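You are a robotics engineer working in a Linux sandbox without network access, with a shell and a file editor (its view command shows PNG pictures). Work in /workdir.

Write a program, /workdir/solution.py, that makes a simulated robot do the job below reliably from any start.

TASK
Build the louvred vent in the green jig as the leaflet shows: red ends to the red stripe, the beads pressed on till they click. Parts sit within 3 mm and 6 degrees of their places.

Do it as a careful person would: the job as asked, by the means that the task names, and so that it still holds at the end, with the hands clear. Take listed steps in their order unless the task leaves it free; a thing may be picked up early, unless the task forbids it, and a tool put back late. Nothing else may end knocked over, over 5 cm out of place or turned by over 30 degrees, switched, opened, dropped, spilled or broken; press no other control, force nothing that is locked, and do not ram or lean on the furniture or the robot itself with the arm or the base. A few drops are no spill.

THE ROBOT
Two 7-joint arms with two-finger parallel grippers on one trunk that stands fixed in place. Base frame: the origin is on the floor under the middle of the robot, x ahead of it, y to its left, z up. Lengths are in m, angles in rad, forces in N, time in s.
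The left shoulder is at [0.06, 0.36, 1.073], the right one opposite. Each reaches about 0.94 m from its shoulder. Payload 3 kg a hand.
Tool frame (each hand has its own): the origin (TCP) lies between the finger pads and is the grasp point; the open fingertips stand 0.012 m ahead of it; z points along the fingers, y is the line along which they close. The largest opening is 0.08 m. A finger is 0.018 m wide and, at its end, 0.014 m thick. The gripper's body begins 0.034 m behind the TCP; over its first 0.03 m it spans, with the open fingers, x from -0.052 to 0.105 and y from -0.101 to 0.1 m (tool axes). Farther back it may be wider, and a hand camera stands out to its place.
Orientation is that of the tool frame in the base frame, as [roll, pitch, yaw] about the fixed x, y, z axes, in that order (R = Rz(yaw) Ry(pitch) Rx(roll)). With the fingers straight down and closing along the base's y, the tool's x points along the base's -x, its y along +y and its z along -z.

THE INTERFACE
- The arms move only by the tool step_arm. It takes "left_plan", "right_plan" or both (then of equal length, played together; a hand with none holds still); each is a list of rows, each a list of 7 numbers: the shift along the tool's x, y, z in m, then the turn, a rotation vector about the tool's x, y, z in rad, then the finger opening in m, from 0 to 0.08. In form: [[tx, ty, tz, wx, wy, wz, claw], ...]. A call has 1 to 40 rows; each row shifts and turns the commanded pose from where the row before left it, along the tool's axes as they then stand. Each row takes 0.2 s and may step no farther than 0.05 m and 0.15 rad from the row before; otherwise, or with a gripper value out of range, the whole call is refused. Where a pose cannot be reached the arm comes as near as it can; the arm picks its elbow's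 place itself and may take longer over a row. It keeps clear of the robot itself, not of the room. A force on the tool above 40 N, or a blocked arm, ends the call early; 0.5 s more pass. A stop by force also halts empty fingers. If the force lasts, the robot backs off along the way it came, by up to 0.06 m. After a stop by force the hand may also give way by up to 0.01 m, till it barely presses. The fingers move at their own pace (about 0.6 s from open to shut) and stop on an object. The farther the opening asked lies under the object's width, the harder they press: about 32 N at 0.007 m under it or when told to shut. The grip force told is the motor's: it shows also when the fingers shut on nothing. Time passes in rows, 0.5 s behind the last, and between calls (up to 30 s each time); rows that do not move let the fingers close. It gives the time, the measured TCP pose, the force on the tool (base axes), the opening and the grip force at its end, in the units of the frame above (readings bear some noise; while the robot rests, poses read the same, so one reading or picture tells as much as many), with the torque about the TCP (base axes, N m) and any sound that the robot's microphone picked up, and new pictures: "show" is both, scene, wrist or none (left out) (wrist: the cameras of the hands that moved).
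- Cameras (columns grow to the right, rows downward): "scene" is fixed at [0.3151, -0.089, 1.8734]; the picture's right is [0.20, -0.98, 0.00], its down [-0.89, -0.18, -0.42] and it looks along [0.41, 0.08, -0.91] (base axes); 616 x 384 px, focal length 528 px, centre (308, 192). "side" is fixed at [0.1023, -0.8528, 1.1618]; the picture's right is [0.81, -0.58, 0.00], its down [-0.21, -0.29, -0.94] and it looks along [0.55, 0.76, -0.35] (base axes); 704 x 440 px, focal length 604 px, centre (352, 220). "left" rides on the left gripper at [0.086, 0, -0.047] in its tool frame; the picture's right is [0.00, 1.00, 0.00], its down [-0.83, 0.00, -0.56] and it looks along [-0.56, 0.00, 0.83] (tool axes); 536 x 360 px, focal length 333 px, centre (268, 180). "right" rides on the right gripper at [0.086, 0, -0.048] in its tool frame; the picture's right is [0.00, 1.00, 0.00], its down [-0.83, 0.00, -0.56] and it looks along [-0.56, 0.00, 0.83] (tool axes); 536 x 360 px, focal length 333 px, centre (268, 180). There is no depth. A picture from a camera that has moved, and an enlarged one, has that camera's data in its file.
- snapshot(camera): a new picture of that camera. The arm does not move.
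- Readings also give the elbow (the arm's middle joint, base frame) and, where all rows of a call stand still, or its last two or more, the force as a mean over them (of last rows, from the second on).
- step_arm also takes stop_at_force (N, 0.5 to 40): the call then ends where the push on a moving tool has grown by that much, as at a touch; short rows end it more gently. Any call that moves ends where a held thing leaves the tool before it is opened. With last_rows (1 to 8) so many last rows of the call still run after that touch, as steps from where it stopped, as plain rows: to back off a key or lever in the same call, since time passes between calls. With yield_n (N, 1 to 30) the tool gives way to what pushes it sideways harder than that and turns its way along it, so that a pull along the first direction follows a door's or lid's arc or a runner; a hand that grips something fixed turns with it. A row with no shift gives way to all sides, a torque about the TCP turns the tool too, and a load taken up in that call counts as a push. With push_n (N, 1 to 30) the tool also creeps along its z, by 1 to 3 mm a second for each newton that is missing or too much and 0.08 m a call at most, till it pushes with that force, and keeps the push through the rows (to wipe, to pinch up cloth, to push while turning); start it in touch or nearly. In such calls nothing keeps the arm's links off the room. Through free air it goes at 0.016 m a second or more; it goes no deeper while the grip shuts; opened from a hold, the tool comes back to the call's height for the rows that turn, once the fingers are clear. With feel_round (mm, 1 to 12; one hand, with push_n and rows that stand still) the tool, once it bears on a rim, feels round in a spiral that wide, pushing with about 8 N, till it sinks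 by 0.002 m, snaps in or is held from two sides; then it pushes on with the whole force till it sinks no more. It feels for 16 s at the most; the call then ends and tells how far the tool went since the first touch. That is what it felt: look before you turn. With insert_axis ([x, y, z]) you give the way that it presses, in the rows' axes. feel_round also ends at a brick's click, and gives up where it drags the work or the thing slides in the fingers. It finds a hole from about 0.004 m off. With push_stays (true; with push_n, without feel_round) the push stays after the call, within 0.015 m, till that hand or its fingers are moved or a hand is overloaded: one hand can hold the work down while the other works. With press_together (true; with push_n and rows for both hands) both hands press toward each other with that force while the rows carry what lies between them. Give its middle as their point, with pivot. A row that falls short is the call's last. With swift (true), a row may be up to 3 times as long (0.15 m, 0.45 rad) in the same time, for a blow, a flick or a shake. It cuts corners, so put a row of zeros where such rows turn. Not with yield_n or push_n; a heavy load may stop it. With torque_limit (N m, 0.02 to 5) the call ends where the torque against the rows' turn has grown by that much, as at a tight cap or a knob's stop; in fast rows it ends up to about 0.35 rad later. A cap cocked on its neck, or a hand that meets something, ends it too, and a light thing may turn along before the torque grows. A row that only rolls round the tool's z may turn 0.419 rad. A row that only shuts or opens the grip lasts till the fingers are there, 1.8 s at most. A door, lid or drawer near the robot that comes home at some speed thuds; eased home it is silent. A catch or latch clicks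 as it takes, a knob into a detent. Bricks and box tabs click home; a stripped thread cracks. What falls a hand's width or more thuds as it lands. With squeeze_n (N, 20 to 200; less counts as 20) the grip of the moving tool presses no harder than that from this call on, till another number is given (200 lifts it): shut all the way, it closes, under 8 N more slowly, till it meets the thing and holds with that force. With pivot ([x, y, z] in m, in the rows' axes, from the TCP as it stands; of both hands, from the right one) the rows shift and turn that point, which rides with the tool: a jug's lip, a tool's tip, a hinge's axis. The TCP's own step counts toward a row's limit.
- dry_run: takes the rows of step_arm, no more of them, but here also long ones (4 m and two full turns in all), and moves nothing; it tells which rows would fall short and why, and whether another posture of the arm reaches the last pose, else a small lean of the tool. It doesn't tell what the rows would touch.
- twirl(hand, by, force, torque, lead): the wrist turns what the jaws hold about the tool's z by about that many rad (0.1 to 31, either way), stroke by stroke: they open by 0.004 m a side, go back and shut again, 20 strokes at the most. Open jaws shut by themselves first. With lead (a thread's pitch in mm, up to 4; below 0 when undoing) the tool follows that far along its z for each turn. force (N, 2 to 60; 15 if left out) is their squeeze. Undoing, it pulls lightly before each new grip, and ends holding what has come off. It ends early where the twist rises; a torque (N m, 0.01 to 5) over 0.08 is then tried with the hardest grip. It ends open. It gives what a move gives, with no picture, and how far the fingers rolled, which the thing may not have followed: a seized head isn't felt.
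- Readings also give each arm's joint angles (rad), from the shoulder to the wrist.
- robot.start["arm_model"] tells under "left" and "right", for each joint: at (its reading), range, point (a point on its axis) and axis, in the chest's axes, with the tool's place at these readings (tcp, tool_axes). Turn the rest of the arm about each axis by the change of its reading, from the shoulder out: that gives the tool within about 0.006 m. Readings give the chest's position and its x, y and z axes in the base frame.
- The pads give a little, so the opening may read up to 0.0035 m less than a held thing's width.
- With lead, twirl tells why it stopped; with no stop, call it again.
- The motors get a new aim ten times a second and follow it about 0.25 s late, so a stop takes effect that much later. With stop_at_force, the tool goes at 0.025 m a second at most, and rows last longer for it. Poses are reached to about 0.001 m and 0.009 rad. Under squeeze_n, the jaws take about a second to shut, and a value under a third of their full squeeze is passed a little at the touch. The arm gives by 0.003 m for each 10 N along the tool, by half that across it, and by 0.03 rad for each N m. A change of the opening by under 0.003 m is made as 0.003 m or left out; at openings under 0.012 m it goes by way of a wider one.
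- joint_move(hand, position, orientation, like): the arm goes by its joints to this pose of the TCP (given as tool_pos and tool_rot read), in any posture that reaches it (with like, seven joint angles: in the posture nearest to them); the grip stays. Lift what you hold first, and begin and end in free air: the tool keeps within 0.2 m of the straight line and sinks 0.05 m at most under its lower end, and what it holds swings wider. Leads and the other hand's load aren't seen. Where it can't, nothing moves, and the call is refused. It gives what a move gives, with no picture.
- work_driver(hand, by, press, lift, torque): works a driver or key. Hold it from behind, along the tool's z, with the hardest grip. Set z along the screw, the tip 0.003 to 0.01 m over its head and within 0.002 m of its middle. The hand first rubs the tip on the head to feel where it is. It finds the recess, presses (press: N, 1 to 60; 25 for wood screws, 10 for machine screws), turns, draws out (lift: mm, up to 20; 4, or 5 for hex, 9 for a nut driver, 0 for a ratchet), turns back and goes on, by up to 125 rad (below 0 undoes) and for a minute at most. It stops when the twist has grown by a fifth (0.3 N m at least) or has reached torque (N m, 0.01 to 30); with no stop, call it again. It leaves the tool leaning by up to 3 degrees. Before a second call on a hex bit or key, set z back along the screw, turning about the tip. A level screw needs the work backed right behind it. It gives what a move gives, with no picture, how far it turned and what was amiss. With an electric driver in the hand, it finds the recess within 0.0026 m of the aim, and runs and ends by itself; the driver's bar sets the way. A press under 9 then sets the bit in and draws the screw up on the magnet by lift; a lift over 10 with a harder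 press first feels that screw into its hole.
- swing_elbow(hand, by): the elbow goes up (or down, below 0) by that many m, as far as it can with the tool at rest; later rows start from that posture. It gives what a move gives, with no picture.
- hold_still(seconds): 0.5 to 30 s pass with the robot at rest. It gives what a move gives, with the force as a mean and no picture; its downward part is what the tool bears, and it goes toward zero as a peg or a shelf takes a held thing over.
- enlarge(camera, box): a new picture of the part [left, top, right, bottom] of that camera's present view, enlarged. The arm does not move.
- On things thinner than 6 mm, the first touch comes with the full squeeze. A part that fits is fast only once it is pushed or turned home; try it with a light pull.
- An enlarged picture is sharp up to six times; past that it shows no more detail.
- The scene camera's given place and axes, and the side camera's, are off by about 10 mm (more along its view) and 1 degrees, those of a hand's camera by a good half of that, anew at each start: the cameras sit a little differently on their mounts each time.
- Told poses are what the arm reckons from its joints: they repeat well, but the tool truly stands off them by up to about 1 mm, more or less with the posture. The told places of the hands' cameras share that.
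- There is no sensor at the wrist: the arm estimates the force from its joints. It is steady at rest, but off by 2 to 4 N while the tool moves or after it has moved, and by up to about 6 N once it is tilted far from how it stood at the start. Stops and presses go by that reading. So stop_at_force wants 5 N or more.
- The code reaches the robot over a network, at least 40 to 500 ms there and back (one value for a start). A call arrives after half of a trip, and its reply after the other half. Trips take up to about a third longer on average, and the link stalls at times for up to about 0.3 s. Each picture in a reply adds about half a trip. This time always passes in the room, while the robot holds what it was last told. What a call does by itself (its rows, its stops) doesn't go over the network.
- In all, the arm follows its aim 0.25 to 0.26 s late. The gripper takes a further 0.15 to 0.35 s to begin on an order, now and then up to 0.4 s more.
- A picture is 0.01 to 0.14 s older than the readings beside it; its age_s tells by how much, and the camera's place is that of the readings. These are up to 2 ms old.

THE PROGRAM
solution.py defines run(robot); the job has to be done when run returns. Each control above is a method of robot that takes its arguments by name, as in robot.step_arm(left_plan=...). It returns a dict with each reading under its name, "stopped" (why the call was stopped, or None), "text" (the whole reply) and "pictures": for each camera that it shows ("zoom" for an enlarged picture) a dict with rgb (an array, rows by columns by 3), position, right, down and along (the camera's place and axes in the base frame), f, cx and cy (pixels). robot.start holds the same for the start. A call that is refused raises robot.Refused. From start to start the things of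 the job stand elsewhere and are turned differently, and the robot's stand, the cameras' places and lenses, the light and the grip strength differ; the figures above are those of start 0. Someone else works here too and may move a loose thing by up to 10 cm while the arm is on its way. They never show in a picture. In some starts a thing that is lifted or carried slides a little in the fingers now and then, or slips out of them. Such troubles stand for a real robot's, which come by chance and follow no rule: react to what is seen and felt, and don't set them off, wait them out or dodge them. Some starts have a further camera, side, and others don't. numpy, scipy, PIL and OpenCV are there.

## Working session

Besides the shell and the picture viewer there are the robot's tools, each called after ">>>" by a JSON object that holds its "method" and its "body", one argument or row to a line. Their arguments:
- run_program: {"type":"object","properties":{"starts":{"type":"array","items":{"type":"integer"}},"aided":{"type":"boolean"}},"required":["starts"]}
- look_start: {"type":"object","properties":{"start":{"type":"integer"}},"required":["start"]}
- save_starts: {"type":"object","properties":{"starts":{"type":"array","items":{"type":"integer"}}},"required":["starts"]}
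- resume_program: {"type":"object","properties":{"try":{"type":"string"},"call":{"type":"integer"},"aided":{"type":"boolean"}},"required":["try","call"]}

Start 0 reads:
time_s: 0.0
left_tool_pos: [0.437, 0.3753, 0.9778]
left_tool_rot: [3.141, 0.0, 3.14]
left_contact_force: [0.0, 0.0, 0.0]
left_ft_torque: [0.0, 0.0, 0.0]
left_finger_gap: 0.08
left_grip_force: 0.1
left_joint angles: [-0.084, -0.382, 0.045, 2.735, 0.024, 0.789, -0.059]
left_elbow: [0.019, 0.3531, 1.3971]
right_tool_pos: [0.4275, -0.5627, 1.0598]
right_tool_rot: [3.14, 0.0, 3.141]
right_contact_force: [0.0, 0.0, 0.0]
right_ft_torque: [0.0, 0.0, 0.0]
right_finger_gap: 0.08
right_grip_force: 0.0
right_joint angles: [-0.506, -0.374, 0.002, 2.494, 0.002, 1.023, -0.504]
right_elbow: [0.026, -0.341, 1.397]
chest position: [0.0, 0.0, 1.0731]
chest axes: [[1.0, 0.0, 0.0], [0.0, 1.0, 0.0], [0.0, 0.0, 1.0]]
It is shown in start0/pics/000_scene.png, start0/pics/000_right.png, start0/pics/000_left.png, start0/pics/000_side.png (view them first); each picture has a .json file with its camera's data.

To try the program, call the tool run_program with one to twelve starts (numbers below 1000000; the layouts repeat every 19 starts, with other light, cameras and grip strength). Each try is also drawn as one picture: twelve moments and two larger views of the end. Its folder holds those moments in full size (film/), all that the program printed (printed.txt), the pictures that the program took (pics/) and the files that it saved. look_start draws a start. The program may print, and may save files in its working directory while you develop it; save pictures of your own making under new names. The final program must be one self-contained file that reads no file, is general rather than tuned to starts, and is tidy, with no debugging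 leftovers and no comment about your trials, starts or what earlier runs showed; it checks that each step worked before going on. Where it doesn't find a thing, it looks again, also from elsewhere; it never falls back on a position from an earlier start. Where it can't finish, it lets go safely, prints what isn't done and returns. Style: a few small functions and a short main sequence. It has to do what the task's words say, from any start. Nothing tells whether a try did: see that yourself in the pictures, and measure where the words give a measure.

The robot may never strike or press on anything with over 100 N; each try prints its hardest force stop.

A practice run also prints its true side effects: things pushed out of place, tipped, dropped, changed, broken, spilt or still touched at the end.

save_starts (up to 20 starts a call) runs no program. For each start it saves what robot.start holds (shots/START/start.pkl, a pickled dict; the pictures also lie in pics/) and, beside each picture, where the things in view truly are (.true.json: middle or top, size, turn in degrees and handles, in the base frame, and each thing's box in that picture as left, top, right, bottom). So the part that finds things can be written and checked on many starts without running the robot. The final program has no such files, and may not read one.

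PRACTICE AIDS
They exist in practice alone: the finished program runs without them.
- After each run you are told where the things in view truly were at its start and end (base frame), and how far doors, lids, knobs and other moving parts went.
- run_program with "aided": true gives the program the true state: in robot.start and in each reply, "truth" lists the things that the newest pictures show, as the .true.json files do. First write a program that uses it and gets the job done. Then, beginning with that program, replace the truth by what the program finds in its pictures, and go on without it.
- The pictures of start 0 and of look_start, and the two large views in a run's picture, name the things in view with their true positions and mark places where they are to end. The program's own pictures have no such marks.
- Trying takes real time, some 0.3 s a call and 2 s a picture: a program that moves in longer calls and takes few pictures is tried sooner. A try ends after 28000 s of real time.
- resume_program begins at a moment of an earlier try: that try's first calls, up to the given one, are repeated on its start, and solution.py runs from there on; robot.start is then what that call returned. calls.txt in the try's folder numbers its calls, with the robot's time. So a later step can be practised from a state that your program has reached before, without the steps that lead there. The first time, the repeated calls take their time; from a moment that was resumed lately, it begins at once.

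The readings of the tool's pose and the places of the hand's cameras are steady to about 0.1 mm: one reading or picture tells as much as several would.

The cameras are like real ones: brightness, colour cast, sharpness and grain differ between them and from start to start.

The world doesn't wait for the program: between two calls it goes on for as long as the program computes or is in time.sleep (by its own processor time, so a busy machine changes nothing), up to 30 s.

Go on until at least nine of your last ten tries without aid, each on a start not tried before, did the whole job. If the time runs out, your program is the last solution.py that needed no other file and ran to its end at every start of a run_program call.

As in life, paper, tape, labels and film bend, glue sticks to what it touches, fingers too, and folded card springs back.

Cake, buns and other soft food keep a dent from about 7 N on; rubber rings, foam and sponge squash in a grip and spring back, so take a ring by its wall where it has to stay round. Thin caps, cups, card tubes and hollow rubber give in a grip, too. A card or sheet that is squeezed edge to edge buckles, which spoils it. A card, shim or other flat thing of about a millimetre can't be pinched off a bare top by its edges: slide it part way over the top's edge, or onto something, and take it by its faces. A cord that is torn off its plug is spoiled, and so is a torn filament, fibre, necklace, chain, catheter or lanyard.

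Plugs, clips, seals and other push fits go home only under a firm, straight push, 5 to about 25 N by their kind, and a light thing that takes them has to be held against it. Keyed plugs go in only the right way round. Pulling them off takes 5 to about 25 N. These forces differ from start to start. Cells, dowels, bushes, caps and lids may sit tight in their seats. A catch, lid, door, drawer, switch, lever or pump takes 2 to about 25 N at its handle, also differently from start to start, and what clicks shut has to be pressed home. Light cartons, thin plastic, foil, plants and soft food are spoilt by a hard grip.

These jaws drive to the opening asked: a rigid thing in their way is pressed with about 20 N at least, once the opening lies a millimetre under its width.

```bash
cd /workdir; ls -laR . | head -50; cat start0/pics/*.json
```

```text
.:
total 16
drwxr-xr-x  4 agent agent 4096 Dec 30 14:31 .
drwxr-xr-x 22 root  root  4096 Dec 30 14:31 ..
drwxr-xr-x  2 agent agent 4096 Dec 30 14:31 pics
drwxr-xr-x  3 agent agent 4096 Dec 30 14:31 start0

./pics:
total 8
drwxr-xr-x 2 agent agent 4096 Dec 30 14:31 .
drwxr-xr-x 4 agent agent 4096 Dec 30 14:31 ..

./start0:
total 12
drwxr-xr-x 3 agent agent 4096 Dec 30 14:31 .
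drwxr-xr-x 4 agent agent 4096 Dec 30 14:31 ..
drwxr-xr-x 2 agent agent 4096 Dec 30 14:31 pics

./start0/pics:
total 1284
drwxr-xr-x 2 agent agent   4096 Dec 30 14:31 .
drwxr-xr-x 3 agent agent   4096 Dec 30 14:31 ..
-rw-r--r-- 1 agent agent    196 Jan  1  1970 000_left.json
-rw-r--r-- 1 agent agent 230997 Jan  1  1970 000_left.png
-rw-r--r-- 1 agent agent    193 Jan  1  1970 000_right.json
-rw-r--r-- 1 agent agent 247202 Jan  1  1970 000_right.png
-rw-r--r-- 1 agent agent    198 Jan  1  1970 000_scene.json
-rw-r--r-- 1 agent agent 398278 Jan  1  1970 000_scene.png
-rw-r--r-- 1 agent agent    199 Jan  1  1970 000_side.json
-rw-r--r-- 1 agent agent 402837 Jan  1  1970 000_side.png
{"position": [0.3513, 0.3757, 1.0259], "right": [0.0015, 1.0, -0.0002], "down": [0.8275, -0.0011, 0.5615], "along": [0.5615, -0.001, -0.8275], "f": 332.9, "cx": 268.0, "cy": 180.0, "age_s": 0.045}{"position": [0.3417, -0.5626, 1.1061], "right": [0.0007, 1.0, 0.0017], "down": [0.828, -0.0015, 0.5608], "along": [0.5608, 0.001, -0.828], "f": 332.9, "cx": 268.0, "cy": 180.0, "age_s": 0.036}{"position": [0.3151, -0.089, 1.8734], "right": [0.1967, -0.9805, 0.0], "down": [-0.8905, -0.1786, -0.4184], "along": [0.4103, 0.0823, -0.9082], "f": 527.5, "cx": 308.0, "cy": 192.0, "age_s": 0.027}{"position": [0.1023, -0.8528, 1.1618], "right": [0.8119, -0.5838, 0.0], "down": [-0.2064, -0.2871, -0.9354], "along": [0.5461, 0.7595, -0.3536], "f": 604.4, "cx": 352.0, "cy": 220.0, "age_s": 0.037}
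```

View /workdir/start0/pics/000_scene.png

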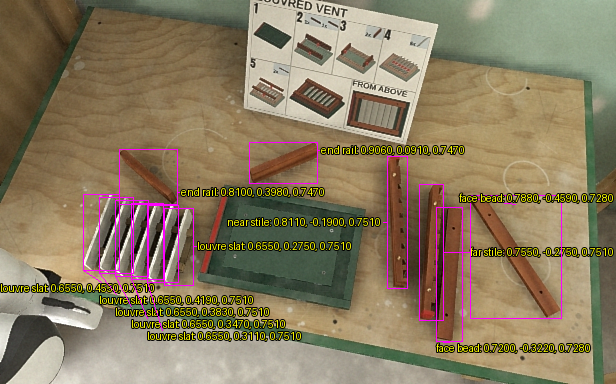

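View /workdir/start0/pics/000_right.png

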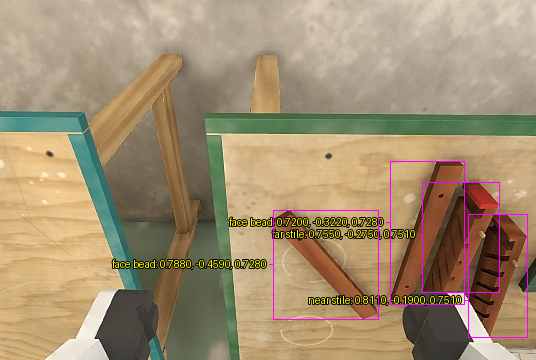

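View /workdir/start0/pics/000_left.png

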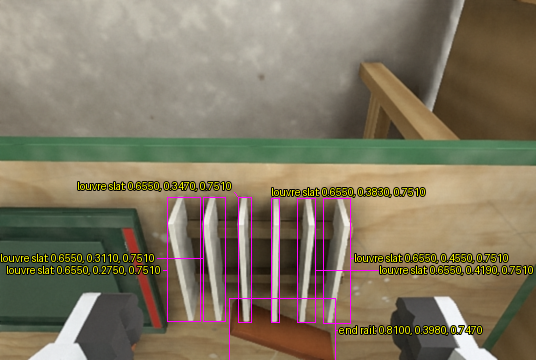

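View /workdir/start0/pics/000_side.png

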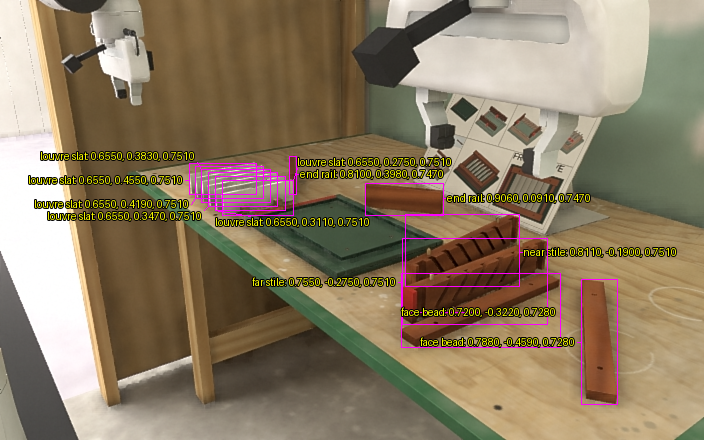

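>>> {"method": "save_starts", "body": {
  "starts": [0,1,2,3,4,5,6,7,8,9,10,11,12,13,14,15,16,17,18]
}}

```text
shots/0: start.pkl, pics/000_scene.true.json, pics/000_right.true.json, pics/000_left.true.json, pics/000_side.true.json
shots/1: start.pkl, pics/000_scene.true.json, pics/000_right.true.json, pics/000_left.true.json, pics/000_side.true.json
shots/2: start.pkl, pics/000_scene.true.json, pics/000_right.true.json, pics/000_left.true.json, pics/000_side.true.json
shots/3: start.pkl, pics/000_scene.true.json, pics/000_right.true.json, pics/000_left.true.json, pics/000_side.true.json
shots/4: start.pkl, pics/000_scene.true.json, pics/000_right.true.json, pics/000_left.true.json, pics/000_side.true.json
shots/5: start.pkl, pics/000_scene.true.json, pics/000_right.true.json, pics/000_left.true.json, pics/000_side.true.json
shots/6: start.pkl, pics/000_scene.true.json, pics/000_right.true.json, pics/000_left.true.json, pics/000_side.true.json
shots/7: start.pkl, pics/000_scene.true.json, pics/000_right.true.json, pics/000_left.true.json, pics/000_side.true.json
shots/8: start.pkl, pics/000_scene.true.json, pics/000_right.true.json, pics/000_left.true.json, pics/000_side.true.json
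shots/9: start.pkl, pics/000_scene.true.json, pics/000_right.true.json, pics/000_left.true.json, pics/000_side.true.json
shots/10: start.pkl, pics/000_scene.true.json, pics/000_right.true.json, pics/000_left.true.json, pics/000_side.true.json
shots/11: start.pkl, pics/000_scene.true.json, pics/000_right.true.json, pics/000_left.true.json, pics/000_side.true.json
shots/12: start.pkl, pics/000_scene.true.json, pics/000_right.true.json, pics/000_left.true.json, pics/000_side.true.json
shots/13: start.pkl, pics/000_scene.true.json, pics/000_right.true.json, pics/000_left.true.json, pics/000_side.true.json
shots/14: start.pkl, pics/000_scene.true.json, pics/000_right.true.json, pics/000_left.true.json, pics/000_side.true.json
shots/15: start.pkl, pics/000_scene.true.json, pics/000_right.true.json, pics/000_left.true.json, pics/000_side.true.json
shots/16: start.pkl, pics/000_scene.true.json, pics/000_right.true.json, pics/000_left.true.json, pics/000_side.true.json
shots/17: start.pkl, pics/000_scene.true.json, pics/000_right.true.json, pics/000_left.true.json, pics/000_side.true.json
shots/18: start.pkl, pics/000_scene.true.json, pics/000_right.true.json, pics/000_left.true.json, pics/000_side.true.json
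```

```bash
cd /workdir; ls -R shots | head -40; cat shots/0/pics/*scene*.true.json; nproc; free -g; python3 -c "import cv2,scipy,numpy;print(cv2.__version__,scipy.__version__,numpy.__version__)"; pip list 2>/dev/null
```

```text
shots:
0
1
10
11
12
13
14
15
16
17
18
2
3
4
5
6
7
8
9

shots/0:
pics
start.pkl

shots/0/pics:
000_left.json
000_left.png
000_left.true.json
000_right.json
000_right.png
000_right.true.json
000_scene.json
000_scene.png
000_scene.true.json
000_side.json
000_side.png
000_side.true.json

shots/1:
{"time_s": 0.0, "things": [{"name": "near stile", "centre": [0.811, -0.19, 0.751], "size": [0.3, 0.022, 0.059], "yaw": -170.0, "tilt": 0, "foot_top_z": [0.722, 0.781], "box": [387, 156, 407, 288]}, {"name": "far stile", "centre": [0.755, -0.275, 0.751], "size": [0.3, 0.022, 0.059], "yaw": 1.0, "tilt": 0, "foot_top_z": [0.722, 0.781], "box": [419, 184, 443, 320]}, {"name": "end rail", "centre": [0.906, 0.091, 0.747], "size": [0.016, 0.169, 0.05], "yaw": 36.0, "tilt": 0, "foot_top_z": [0.722, 0.772], "box": [249, 142, 317, 183]}, {"name": "end rail", "centre": [0.81, 0.398, 0.747], "size": [0.016, 0.169, 0.05], "yaw": -30.0, "tilt": 0, "foot_top_z": [0.722, 0.772], "box": [119, 149, 177, 204]}, {"name": "louvre slat", "centre": [0.655, 0.455, 0.751], "size": [0.006, 0.167, 0.047], "yaw": -90.0, "tilt": 0, "foot_top_z": [0.728, 0.775], "box": [83, 194, 119, 270]}, {"name": "louvre slat", "centre": [0.655, 0.419, 0.751], "size": [0.006, 0.167, 0.047], "yaw": -90.0, "tilt": 0, "foot_top_z": [0.728, 0.775], "box": [99, 197, 133, 273]}, {"name": "louvre slat", "centre": [0.655, 0.383, 0.751], "size": [0.006, 0.167, 0.047], "yaw": -90.0, "tilt": 0, "foot_top_z": [0.728, 0.775], "box": [115, 200, 148, 276]}, {"name": "louvre slat", "centre": [0.655, 0.347, 0.751],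 "size": [0.006, 0.167, 0.047], "yaw": -90.0, "tilt": 0, "foot_top_z": [0.728, 0.775], "box": [131, 203, 163, 279]}, {"name": "louvre slat", "centre": [0.655, 0.311, 0.751], "size": [0.006, 0.167, 0.047], "yaw": -90.0, "tilt": 0, "foot_top_z": [0.728, 0.775], "box": [147, 205, 178, 282]}, {"name": "louvre slat", "centre": [0.655, 0.275, 0.751], "size": [0.006, 0.167, 0.047], "yaw": -90.0, "tilt": 0, "foot_top_z": [0.728, 0.775], "box": [164, 208, 193, 285]}, {"name": "face bead", "centre": [0.72, -0.322, 0.728], "size": [0.3, 0.032, 0.013], "yaw": 0.0, "tilt": 0, "foot_top_z": [0.722, 0.735], "box": [436, 207, 462, 341]}, {"name": "face bead", "centre": [0.788, -0.459, 0.728], "size": [0.3, 0.032, 0.013], "yaw": 36.0, "tilt": 0, "foot_top_z": [0.722, 0.735], "box": [470, 195, 561, 318]}]}2
               total        used        free      shared  buff/cache   available
Mem:               3           0           3           0           0           3
Swap:              0           0           0
4.12.0 1.16.1 2.3.5
```

```bash
cd /workdir; cat > tools_m.py <<'E'
import pickle, numpy as np, json
from PIL import Image
ims=[]
for s in range(19):
    d=pickle.load(open(f'shots/{s}/start.pkl','rb'))
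    if s==0:
        for k,v in d.items():
            if k!='pictures': print(k,repr(v)[:1800])
    print(s,{k:(v['rgb'].shape,np.round(v['position'],2).tolist(),round(v['f'])) for k,v in d['pictures'].items()})
    ims.append(d['pictures']['scene']['rgb'])
for j in range(0,19,6):
    W=Image.new('RGB',(616*2,384*3))
    for i,im in enumerate(ims[j:j+6]): W.paste(Image.fromarray(im),(616*(i%2),384*(i//2)))
    W.save(f'pics/m{j}.png')
E
python3 tools_m.py; which gcc g++ cc
```

```text
stopped None
text 'time_s: 0.0\nleft_tool_pos: [0.437, 0.3753, 0.9778]\nleft_tool_rot: [3.141, 0.0, 3.14]\nleft_contact_force: [0.0, 0.0, 0.0]\nleft_ft_torque: [0.0, 0.0, 0.0]\nleft_finger_gap: 0.08\nleft_grip_force: 0.1\nleft_joint angles: [-0.084, -0.382, 0.045, 2.735, 0.024, 0.789, -0.059]\nleft_elbow: [0.019, 0.3531, 1.3971]\nright_tool_pos: [0.4275, -0.5627, 1.0598]\nright_tool_rot: [3.14, 0.0, 3.141]\nright_contact_force: [0.0, 0.0, 0.0]\nright_ft_torque: [0.0, 0.0, 0.0]\nright_finger_gap: 0.08\nright_grip_force: 0.0\nright_joint angles: [-0.506, -0.374, 0.002, 2.494, 0.002, 1.023, -0.504]\nright_elbow: [0.026, -0.341, 1.397]\nchest position: [0.0, 0.0, 1.0731]\nchest axes: [[1.0, 0.0, 0.0], [0.0, 1.0, 0.0], [0.0, 0.0, 1.0]]'
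time_s 0.0
left_tool_pos [0.437, 0.3753, 0.9778]
left_tool_rot [3.141, 0.0, 3.14]
left_contact_force [0.0, 0.0, 0.0]
left_ft_torque [0.0, 0.0, 0.0]
left_finger_gap 0.08
left_grip_force 0.1
left_joint angles [-0.084, -0.382, 0.045, 2.735, 0.024, 0.789, -0.059]
left_elbow [0.019, 0.3531, 1.3971]
right_tool_pos [0.4275, -0.5627, 1.0598]
right_tool_rot [3.14, 0.0, 3.141]
right_contact_force [0.0, 0.0, 0.0]
right_ft_torque [0.0, 0.0, 0.0]
right_finger_gap 0.08
right_grip_force 0.0
right_joint angles [-0.506, -0.374, 0.002, 2.494, 0.002, 1.023, -0.504]
right_elbow [0.026, -0.341, 1.397]
chest position [0.0, 0.0, 1.0731]
chest axes [[1.0, 0.0, 0.0], [0.0, 1.0, 0.0], [0.0, 0.0, 1.0]]
arm_model {'left': {'at': [-0.08412, -0.3824, 0.04573, 2.73511, 0.02426, 0.78871, -0.06021], 'range': [[-2.86234, 2.86234], [-1.72788, 1.72788], [-2.86234, 2.86234], [0.10472, 3.03687], [-2.86234, 2.86234], [-0.57596, 3.12414], [-3.64774, 2.07694]], 'point': [[0.06, 0.36, 0.0], [0.06, 0.36, 0.0], [-0.0575, 0.3501, 0.2932], [0.019, 0.3528, 0.3239], [0.3491, 0.3701, 0.1118], [0.3491, 0.3701, 0.1118], [0.4369, 0.3753, 0.0048]], 'axis': [[0.0, 0.0, -1.0], [-0.0841, 0.9965, 0.0], [0.3718, 0.0314, -0.9278], [-0.0416, 0.999, 0.0171], [-0.7082, -0.0416, 0.7048], [-0.0587, 0.9983, -0.0001], [0.0, 0.0001, 1.0]], 'slides': [False, False, False, False, False, False, False], 'tcp': [0.4369, 0.3753, -0.0952], 'tool_axes': [[-1.0, 0.0015, 0.0], [0.0015, 1.0, -0.0001], [0.0, -0.0001, -1.0]]}, 'right': {'at': [-0.50632, -0.3735, 0.00209, 2.49425, 0.00227, 1.02241, -0.5051], 'range': [[-2.86234, 2.86234], [-1.72788, 1.72788], [-2.86234, 2.86234], [0.10472, 3.03687], [-2.86234, 2.86234], [-0.57596, 3.12414], [-3.64774, 2.07694]], 'point': [[0.06, -0.36, 0.0], [0.06, -0.36, 0.0], [-0.0408, -0.3041, 0.2942], [0.0264, -0.3412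, 0.3243], [0.3507, -0.5204, 0.1939], [0.3507, -0.5204, 0.1939], [0.4276, -0.5628, 0.0868]], 'axis': [[0.0, 0.0, 1.0], [0.485, 0.8745, 0.0], [-0.3191, 0.177, 0.9311], [0.4833, 0.8754, -0.0007], [0.7461, -0.4124, -0.5227], [0.4844, 0.8748, 0.0012], [-0.0008, 0.0019, -1.0]], 'slides': [False, False, False, False, False, False, False], 'tcp': [0.4275, -0.5626, -0.0132], 'tool_axes': [[-1.0, 0.0007, 0.0008], [0.0007, 1.0, 0.0019], [-0.0008, 0.0019, -1.0]]}}
0 {'scene': ((384, 616, 3), [0.32, -0.09, 1.87], 528), 'right': ((360, 536, 3), [0.34, -0.56, 1.11], 333), 'left': ((360, 536, 3), [0.35, 0.38, 1.03], 333), 'side': ((440, 704, 3), [0.1, -0.85, 1.16], 604)}
1 {'scene': ((384, 616, 3), [0.55, -0.11, 1.88], 376), 'right': ((360, 536, 3), [0.51, -0.15, 1.11], 333), 'left': ((360, 536, 3), [0.41, 0.31, 1.09], 333), 'side': ((440, 704, 3), [0.25, -1.58, 1.5], 604)}
2 {'scene': ((384, 616, 3), [0.6, -0.24, 1.89], 387), 'right': ((360, 536, 3), [0.42, -0.26, 1.11], 333), 'left': ((360, 536, 3), [0.45, 0.22, 1.06], 333), 'side': ((440, 704, 3), [0.2, 0.66, 1.07], 604)}
3 {'scene': ((384, 616, 3), [0.37, 0.02, 1.83], 465), 'right': ((360, 536, 3), [0.42, -0.21, 1.03], 333), 'left': ((360, 536, 3), [0.41, 0.33, 1.06], 333), 'side': ((440, 704, 3), [-0.07, -1.51, 1.52], 604)}
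4 {'scene': ((384, 616, 3), [0.53, -0.02, 1.96], 417), 'right': ((360, 536, 3), [0.53, -0.14, 1.02], 333), 'left': ((360, 536, 3), [0.47, 0.27, 1.1], 333), 'side': ((440, 704, 3), [0.06, -0.89, 1.26], 545)}
5 {'scene': ((384, 616, 3), [0.53, -0.23, 1.86], 317), 'right': ((360, 536, 3), [0.53, -0.19, 1.08], 333), 'left': ((360, 536, 3), [0.48, 0.4, 1.02], 333), 'side': ((440, 704, 3), [0.19, -0.83, 1.3], 478)}
6 {'scene': ((384, 616, 3), [0.47, -0.63, 2.13], 464), 'right': ((360, 536, 3), [0.51, -0.29, 1.02], 333), 'left': ((360, 536, 3), [0.45, 0.23, 1.11], 333), 'side': ((440, 704, 3), [0.35, -1.05, 1.15], 522)}
7 {'scene': ((384, 616, 3), [0.51, -0.39, 1.81], 390), 'right': ((360, 536, 3), [0.49, -0.2, 1.04], 333), 'left': ((360, 536, 3), [0.41, 0.25, 1.03], 333), 'side': ((440, 704, 3), [0.65, -0.97, 1.23], 527)}
8 {'scene': ((384, 616, 3), [0.56, -0.06, 1.85], 456), 'right': ((360, 536, 3), [0.4, -0.06, 1.04], 333), 'left': ((360, 536, 3), [0.4, 0.33, 1.03], 333), 'side': ((440, 704, 3), [-0.08, -1.04, 1.2], 604)}
9 {'scene': ((384, 616, 3), [0.42, -0.2, 1.85], 430), 'right': ((360, 536, 3), [0.53, -0.12, 1.07], 333), 'left': ((360, 536, 3), [0.42, 0.27, 1.03], 333), 'side': ((440, 704, 3), [0.53, -0.97, 1.23], 465)}
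10 {'scene': ((384, 616, 3), [0.35, -0.36, 2.11], 480), 'right': ((360, 536, 3), [0.6, -0.14, 1.06], 333), 'left': ((360, 536, 3), [0.38, 0.32, 1.1], 333), 'side': ((440, 704, 3), [0.34, -0.91, 1.14], 541)}
11 {'scene': ((384, 616, 3), [0.5, -0.27, 1.87], 316), 'right': ((360, 536, 3), [0.43, -0.11, 1.07], 333), 'left': ((360, 536, 3), [0.4, 0.29, 1.08], 333), 'side': ((440, 704, 3), [0.0, -1.15, 1.36], 604)}
12 {'scene': ((384, 616, 3), [0.47, -0.28, 1.85], 377), 'right': ((360, 536, 3), [0.52, -0.2, 1.02], 333), 'left': ((360, 536, 3), [0.43, 0.24, 1.09], 333), 'side': ((440, 704, 3), [0.36, -1.3, 1.38], 604)}
13 {'scene': ((384, 616, 3), [0.69, -0.04, 1.87], 290), 'right': ((360, 536, 3), [0.42, -0.12, 1.12], 333), 'left': ((360, 536, 3), [0.46, 0.3, 1.08], 333), 'side': ((440, 704, 3), [0.33, -1.34, 1.21], 604)}
14 {'scene': ((384, 616, 3), [0.37, -0.01, 2.21], 528), 'right': ((360, 536, 3), [0.54, -0.12, 1.05], 333), 'left': ((360, 536, 3), [0.42, 0.31, 1.02], 333), 'side': ((440, 704, 3), [0.28, -0.94, 1.19], 539)}
15 {'scene': ((384, 616, 3), [0.48, -0.36, 1.83], 362), 'right': ((360, 536, 3), [0.55, -0.28, 1.09], 333), 'left': ((360, 536, 3), [0.47, 0.24, 1.05], 333), 'side': ((440, 704, 3), [0.22, -1.02, 1.17], 523)}
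16 {'scene': ((384, 616, 3), [0.52, 0.03, 1.86], 528), 'right': ((360, 536, 3), [0.42, -0.13, 1.09], 333), 'left': ((360, 536, 3), [0.4, 0.28, 1.08], 333), 'side': ((440, 704, 3), [0.07, -0.76, 1.11], 574)}
17 {'scene': ((384, 616, 3), [0.55, -0.01, 1.9], 525), 'right': ((360, 536, 3), [0.42, -0.09, 1.05], 333), 'left': ((360, 536, 3), [0.39, 0.33, 1.03], 333), 'side': ((440, 704, 3), [0.35, -0.87, 1.15], 536)}
18 {'scene': ((384, 616, 3), [0.49, -0.13, 1.91], 406), 'right': ((360, 536, 3), [0.32, -0.06, 1.1], 333), 'left': ((360, 536, 3), [0.45, 0.36, 1.04], 333), 'side': ((440, 704, 3), [0.29, -1.29, 1.31], 604)}which: no gcc in (/usr/local/sbin:/usr/local/bin:/usr/sbin:/usr/bin:/sbin:/bin)
which: no g++ in (/usr/local/sbin:/usr/local/bin:/usr/sbin:/usr/bin:/sbin:/bin)
which: no cc in (/usr/local/sbin:/usr/local/bin:/usr/sbin:/usr/bin:/sbin:/bin)
```

View /workdir/pics/m0.png

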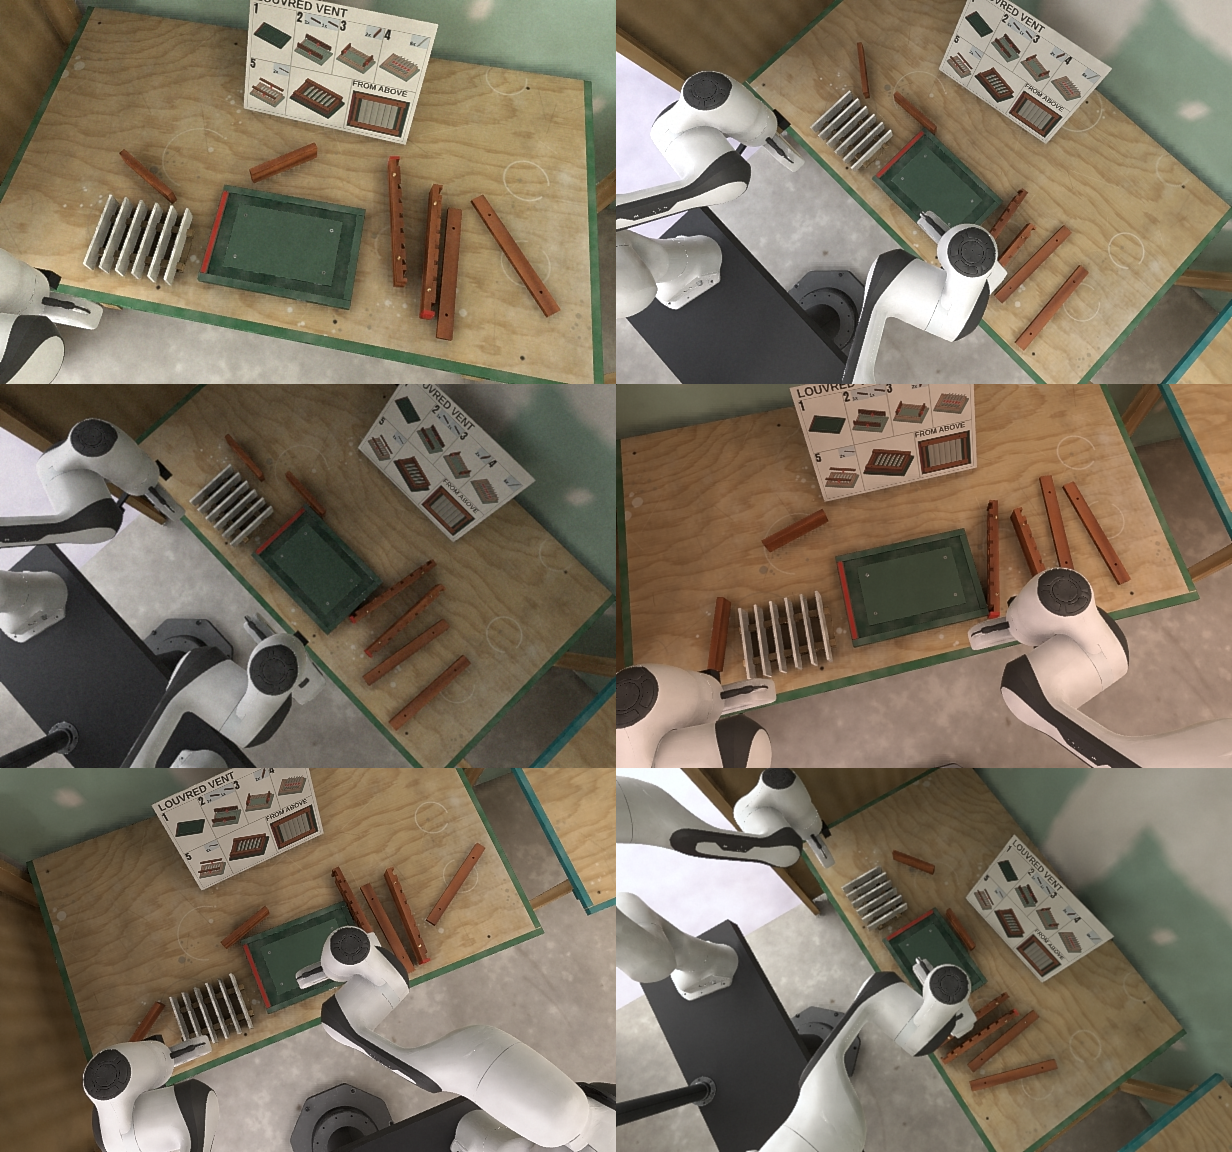

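View /workdir/pics/m6.png

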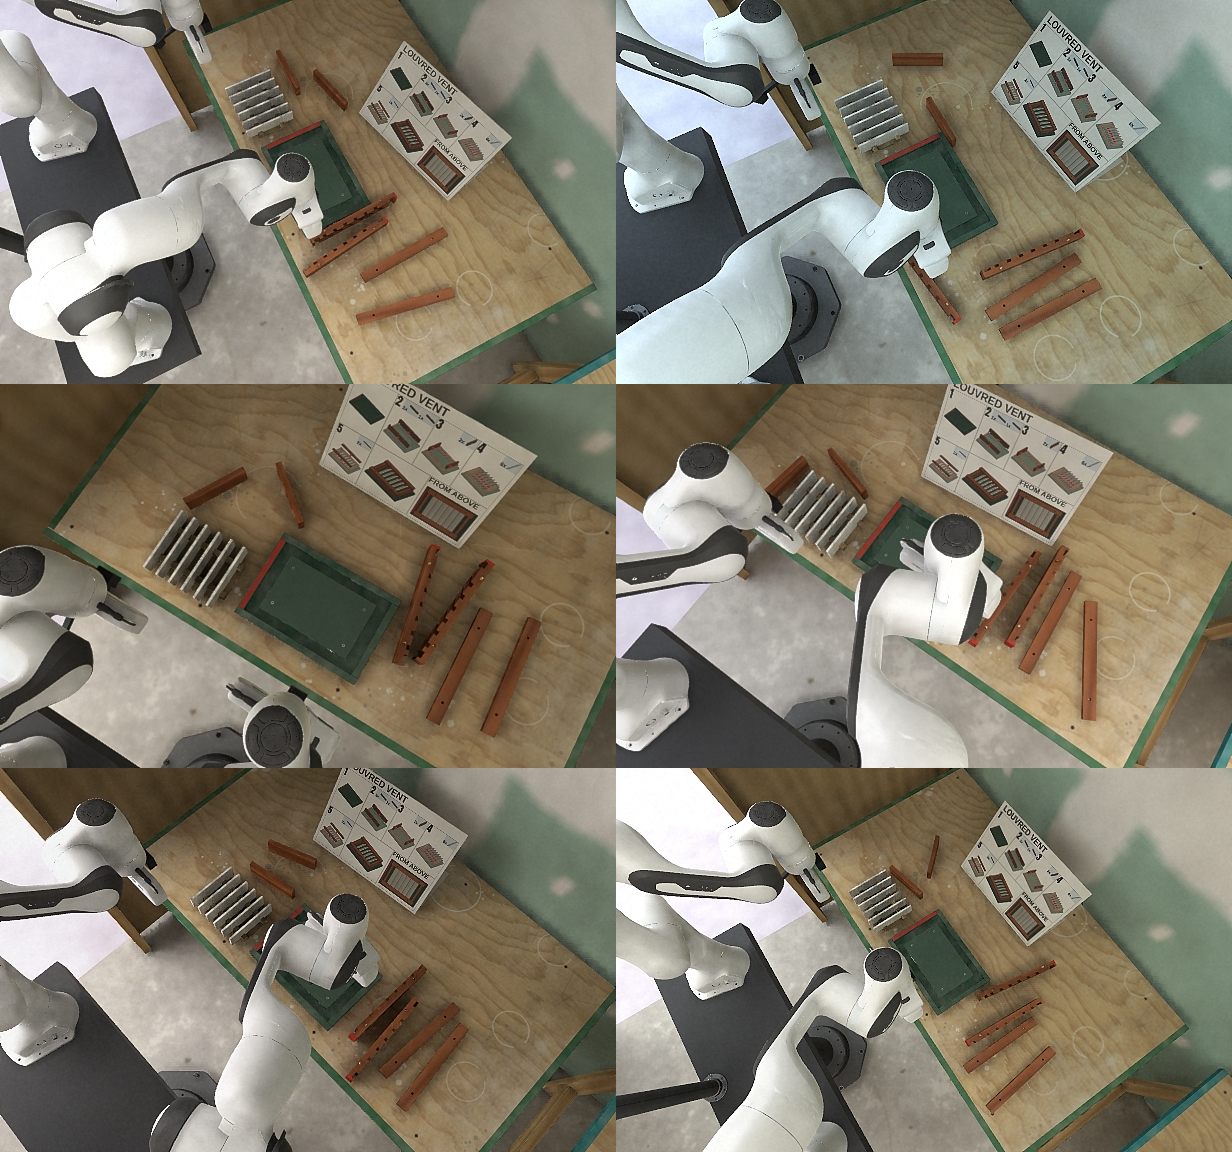

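View /workdir/pics/m12.png

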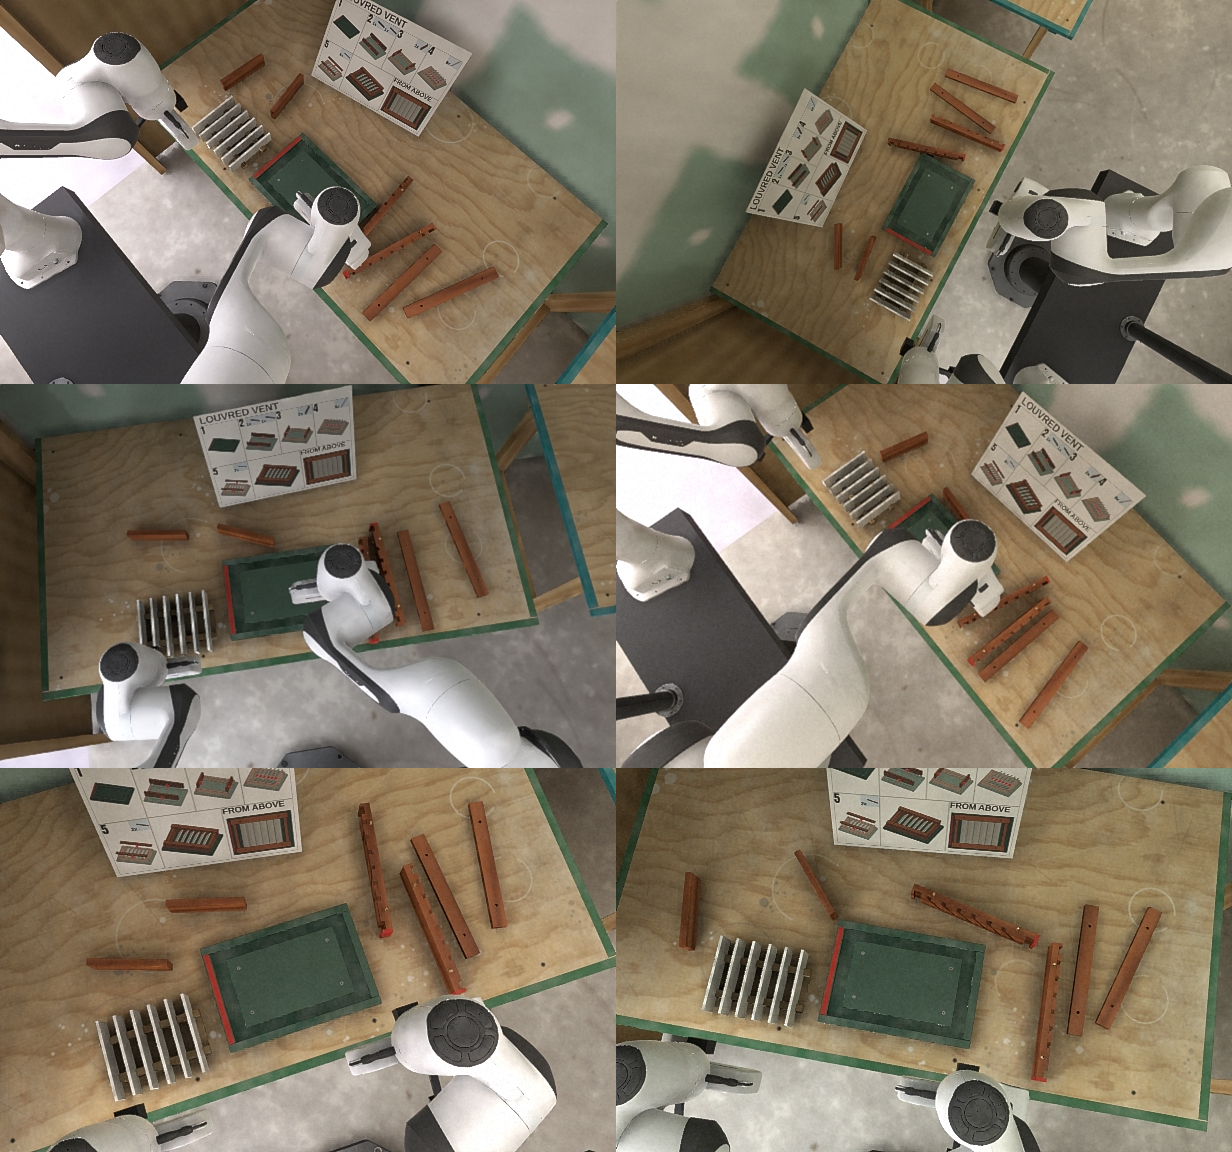

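```bash
cd /workdir; cat > t.py <<'E'
import json,glob
for s in range(19):
    seen={}
    for f in glob.glob(f'shots/{s}/pics/*.true.json'):
        for t in json.load(open(f))['things']:
            seen[(t['name'],tuple(t['centre']))]=t
    out=[]
    sl=[t for k,t in sorted(seen.items()) if 'slat' in k[0]]
    print(s,'z',[t['foot_top_z'][0] for k,t in seen.items() if 'rail' in k[0]][0],'slats',len(sl),sl[0]['centre'],sl[-1]['centre'],sl[0]['yaw'],sl[0]['size'])
    print('   ',' | '.join(f"{k[0][:6]} {t['centre'][0]:.3f} {t['centre'][1]:.3f} {t['yaw']:.0f}" for k,t in sorted(seen.items()) if 'slat' not in k[0]), {tuple(t['size']) for t in seen.values()}-{(0.3, 0.022, 0.059),(0.016, 0.169, 0.05),(0.006, 0.167, 0.047),(0.3, 0.032, 0.013)})
E
python3 t.py
```

```text
0 z 0.722 slats 6 [0.655, 0.275, 0.751] [0.655, 0.455, 0.751] -90.0 [0.006, 0.167, 0.047]
    end ra 0.810 0.398 -30 | end ra 0.906 0.091 36 | face b 0.720 -0.322 0 | face b 0.788 -0.459 36 | far st 0.755 -0.275 1 | near s 0.811 -0.190 -170 set()
1 z 0.722 slats 6 [0.655, 0.225, 0.751] [0.655, 0.405, 0.751] -90.0 [0.006, 0.167, 0.047]
    end ra 0.820 0.437 143 | end ra 0.835 0.218 2 | face b 0.699 -0.484 -178 | face b 0.753 -0.361 -2 | far st 0.679 -0.287 3 | near s 0.741 -0.212 8 set()
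2 z 0.722 slats 6 [0.655, 0.075, 0.751] [0.655, 0.255, 0.751] -90.0 [0.006, 0.167, 0.047]
    end ra 0.787 0.251 -3 | end ra 0.843 0.037 178 | face b 0.696 -0.648 177 | face b 0.730 -0.517 -9 | far st 0.790 -0.443 -2 | near s 0.824 -0.358 -9 set()
3 z 0.722 slats 6 [0.655, 0.175, 0.751] [0.655, 0.355, 0.751] -90.0 [0.006, 0.167, 0.047]
    end ra 0.694 0.416 -103 | end ra 0.915 0.201 -162 | face b 0.742 -0.551 9 | face b 0.776 -0.457 -6 | far st 0.685 -0.364 2 | near s 0.727 -0.265 -16 set()
4 z 0.722 slats 6 [0.655, 0.125, 0.751] [0.655, 0.305, 0.751] -90.0 [0.006, 0.167, 0.047]
    end ra 0.686 0.411 -144 | end ra 0.855 0.039 19 | face b 0.701 -0.357 -176 | face b 0.751 -0.611 -56 | far st 0.711 -0.420 -3 | near s 0.772 -0.287 4 set()
5 z 0.722 slats 6 [0.655, 0.175, 0.751] [0.655, 0.355, 0.751] -90.0 [0.006, 0.167, 0.047]
    end ra 0.852 -0.008 -1 | end ra 0.856 0.311 34 | face b 0.716 -0.523 -19 | face b 0.755 -0.414 5 | far st 0.690 -0.354 179 | near s 0.700 -0.295 1 set()
6 z 0.722 slats 6 [0.655, 0.075, 0.751] [0.655, 0.255, 0.751] -90.0 [0.006, 0.167, 0.047]
    end ra 0.796 0.234 179 | end ra 0.896 0.105 -167 | face b 0.769 -0.639 -10 | face b 0.843 -0.504 3 | far st 0.689 -0.406 -173 | near s 0.752 -0.338 -178 set()
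7 z 0.722 slats 6 [0.655, 0.175, 0.751] [0.655, 0.355, 0.751] -90.0 [0.006, 0.167, 0.047]
    end ra 0.837 0.145 -1 | end ra 0.884 0.392 -118 | face b 0.821 -0.413 -177 | face b 0.828 -0.483 -2 | far st 0.857 -0.339 174 | near s 0.568 -0.248 99 set()
8 z 0.722 slats 6 [0.655, 0.225, 0.751] [0.655, 0.405, 0.751] -90.0 [0.006, 0.167, 0.047]
    end ra 0.834 0.376 -119 | end ra 0.916 0.205 141 | face b 0.765 -0.364 2 | face b 0.806 -0.481 -176 | far st 0.865 -0.287 173 | near s 0.834 -0.202 -169 set()
9 z 0.722 slats 6 [0.655, 0.225, 0.751] [0.655, 0.405, 0.751] -90.0 [0.006, 0.167, 0.047]
    end ra 0.675 0.467 83 | end ra 0.795 0.332 163 | face b 0.732 -0.488 28 | face b 0.760 -0.359 3 | far st 0.792 -0.293 3 | near s 0.740 -0.228 -2 set()
10 z 0.722 slats 6 [0.655, 0.175, 0.751] [0.655, 0.355, 0.751] -90.0 [0.006, 0.167, 0.047]
    end ra 0.807 0.242 9 | end ra 0.917 0.266 -160 | face b 0.736 -0.496 4 | face b 0.767 -0.422 -3 | far st 0.686 -0.345 3 | near s 0.774 -0.285 -1 set()
11 z 0.722 slats 6 [0.655, 0.175, 0.751] [0.655, 0.355, 0.751] -90.0 [0.006, 0.167, 0.047]
    end ra 0.782 0.278 12 | end ra 0.933 0.312 134 | face b 0.710 -0.551 6 | face b 0.720 -0.422 0 | far st 0.772 -0.365 -4 | near s 0.898 -0.273 170 set()
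12 z 0.722 slats 6 [0.655, 0.175, 0.751] [0.655, 0.355, 0.751] -90.0 [0.006, 0.167, 0.047]
    end ra 0.831 0.416 85 | end ra 0.878 0.246 102 | face b 0.716 -0.428 -2 | face b 0.796 -0.545 159 | far st 0.747 -0.338 -15 | near s 0.803 -0.244 5 set()
13 z 0.722 slats 6 [0.655, 0.175, 0.751] [0.655, 0.355, 0.751] -90.0 [0.006, 0.167, 0.047]
    end ra 0.826 0.240 7 | end ra 0.939 0.251 28 | face b 0.745 -0.564 6 | face b 0.769 -0.449 -9 | far st 0.708 -0.363 4 | near s 0.815 -0.233 15 set()
14 z 0.722 slats 6 [0.655, 0.225, 0.751] [0.655, 0.405, 0.751] -90.0 [0.006, 0.167, 0.047]
    end ra 0.889 0.088 -23 | end ra 0.928 0.340 -9 | face b 0.690 -0.375 3 | face b 0.760 -0.533 10 | far st 0.713 -0.293 -175 | near s 0.677 -0.233 -4 set()
15 z 0.722 slats 6 [0.655, 0.075, 0.751] [0.655, 0.255, 0.751] -90.0 [0.006, 0.167, 0.047]
    end ra 0.853 -0.089 175 | end ra 0.857 0.200 77 | face b 0.720 -0.522 0 | face b 0.725 -0.669 -169 | far st 0.721 -0.470 -1 | near s 0.765 -0.394 167 set()
16 z 0.722 slats 6 [0.655, 0.225, 0.751] [0.655, 0.405, 0.751] -90.0 [0.006, 0.167, 0.047]
    end ra 0.838 0.317 -19 | end ra 0.915 0.125 -16 | face b 0.778 -0.384 4 | face b 0.818 -0.503 -11 | far st 0.709 -0.322 2 | near s 0.877 -0.251 -10 set()
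17 z 0.722 slats 6 [0.655, 0.275, 0.751] [0.655, 0.455, 0.751] -90.0 [0.006, 0.167, 0.047]
    end ra 0.783 0.550 100 | end ra 0.895 0.284 130 | face b 0.814 -0.343 179 | face b 0.837 -0.445 -17 | far st 0.702 -0.272 1 | near s 0.886 -0.080 77 set()
18 z 0.722 slats 6 [0.655, 0.275, 0.751] [0.655, 0.455, 0.751] -90.0 [0.006, 0.167, 0.047]
    end ra 0.788 0.381 11 | end ra 0.923 0.401 149 | face b 0.722 -0.392 -6 | face b 0.741 -0.511 -9 | far st 0.821 -0.287 -6 | near s 0.834 -0.148 13 set()
```

>>> {"method": "look_start", "body": {
  "start": 16
}}

```text
time_s: 0.0
left_tool_pos: [0.491, 0.2786, 1.0331]
left_tool_rot: [-3.141, 0.0, 3.141]
left_contact_force: [0.0, 0.0, 0.0]
left_ft_torque: [0.0, 0.0, 0.0]
left_finger_gap: 0.08
left_grip_force: 0.1
left_joint angles: [0.072, -0.283, 0.112, 2.48, 0.038, 0.942, 0.155]
left_elbow: [0.0501, 0.3509, 1.399]
right_tool_pos: [0.5036, -0.1314, 1.0477]
right_tool_rot: [-3.142, 0.0, 3.142]
right_contact_force: [0.0, 0.0, 0.0]
right_ft_torque: [0.0, 0.0, 0.0]
right_finger_gap: 0.08
right_grip_force: 0.1
right_joint angles: [0.377, -0.119, 0.098, 2.269, 0.014, 0.99, 0.466]
right_elbow: [0.098, -0.3359, 1.396]
chest position: [0.0, 0.0, 1.073]
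chest axes: [[1.0, 0.0, 0.0], [0.0, 1.0, 0.0], [0.0, 0.0, 1.0]]
pictures: runs/002_start16/pics/000_scene.png, runs/002_start16/pics/000_right.png, runs/002_start16/pics/000_left.png, runs/002_start16/pics/000_side.png
```

View /workdir/runs/002_start16/pics/000_scene.png

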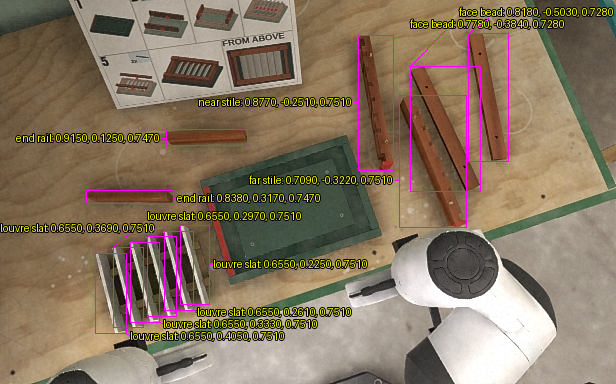

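```bash
cd /workdir; cat > solution.py <<'E'
import numpy as np
from PIL import Image
def proj(p, X):
    d=np.array(X)-np.array(p['position'])
    return p['cx']+p['f']*d@p['right']/(d@p['along']), p['cy']+p['f']*d@p['down']/(d@p['along'])
def run(robot):
    print(robot.start.get('truth'))
    robot.enlarge(camera='scene', box=[180,0,400,150])
    robot.enlarge(camera='scene', box=[215,0,330,75])
    robot.enlarge(camera='scene', box=[320,0,435,75])
    robot.enlarge(camera='scene', box=[240,50,355,125])
    robot.enlarge(camera='scene', box=[320,70,435,145])
    robot.enlarge(camera='scene', box=[190,175,380,315])
    robot.enlarge(camera='scene', box=[350,150,500,250])
    robot.enlarge(camera='scene', box=[350,240,500,340])
    robot.enlarge(camera='side', box=[380,200,580,350])
    r=robot.enlarge(camera='side', box=[230,180,440,290])
    print(r['text'], r.get('truth'))
E
```

```text
(no output)
```

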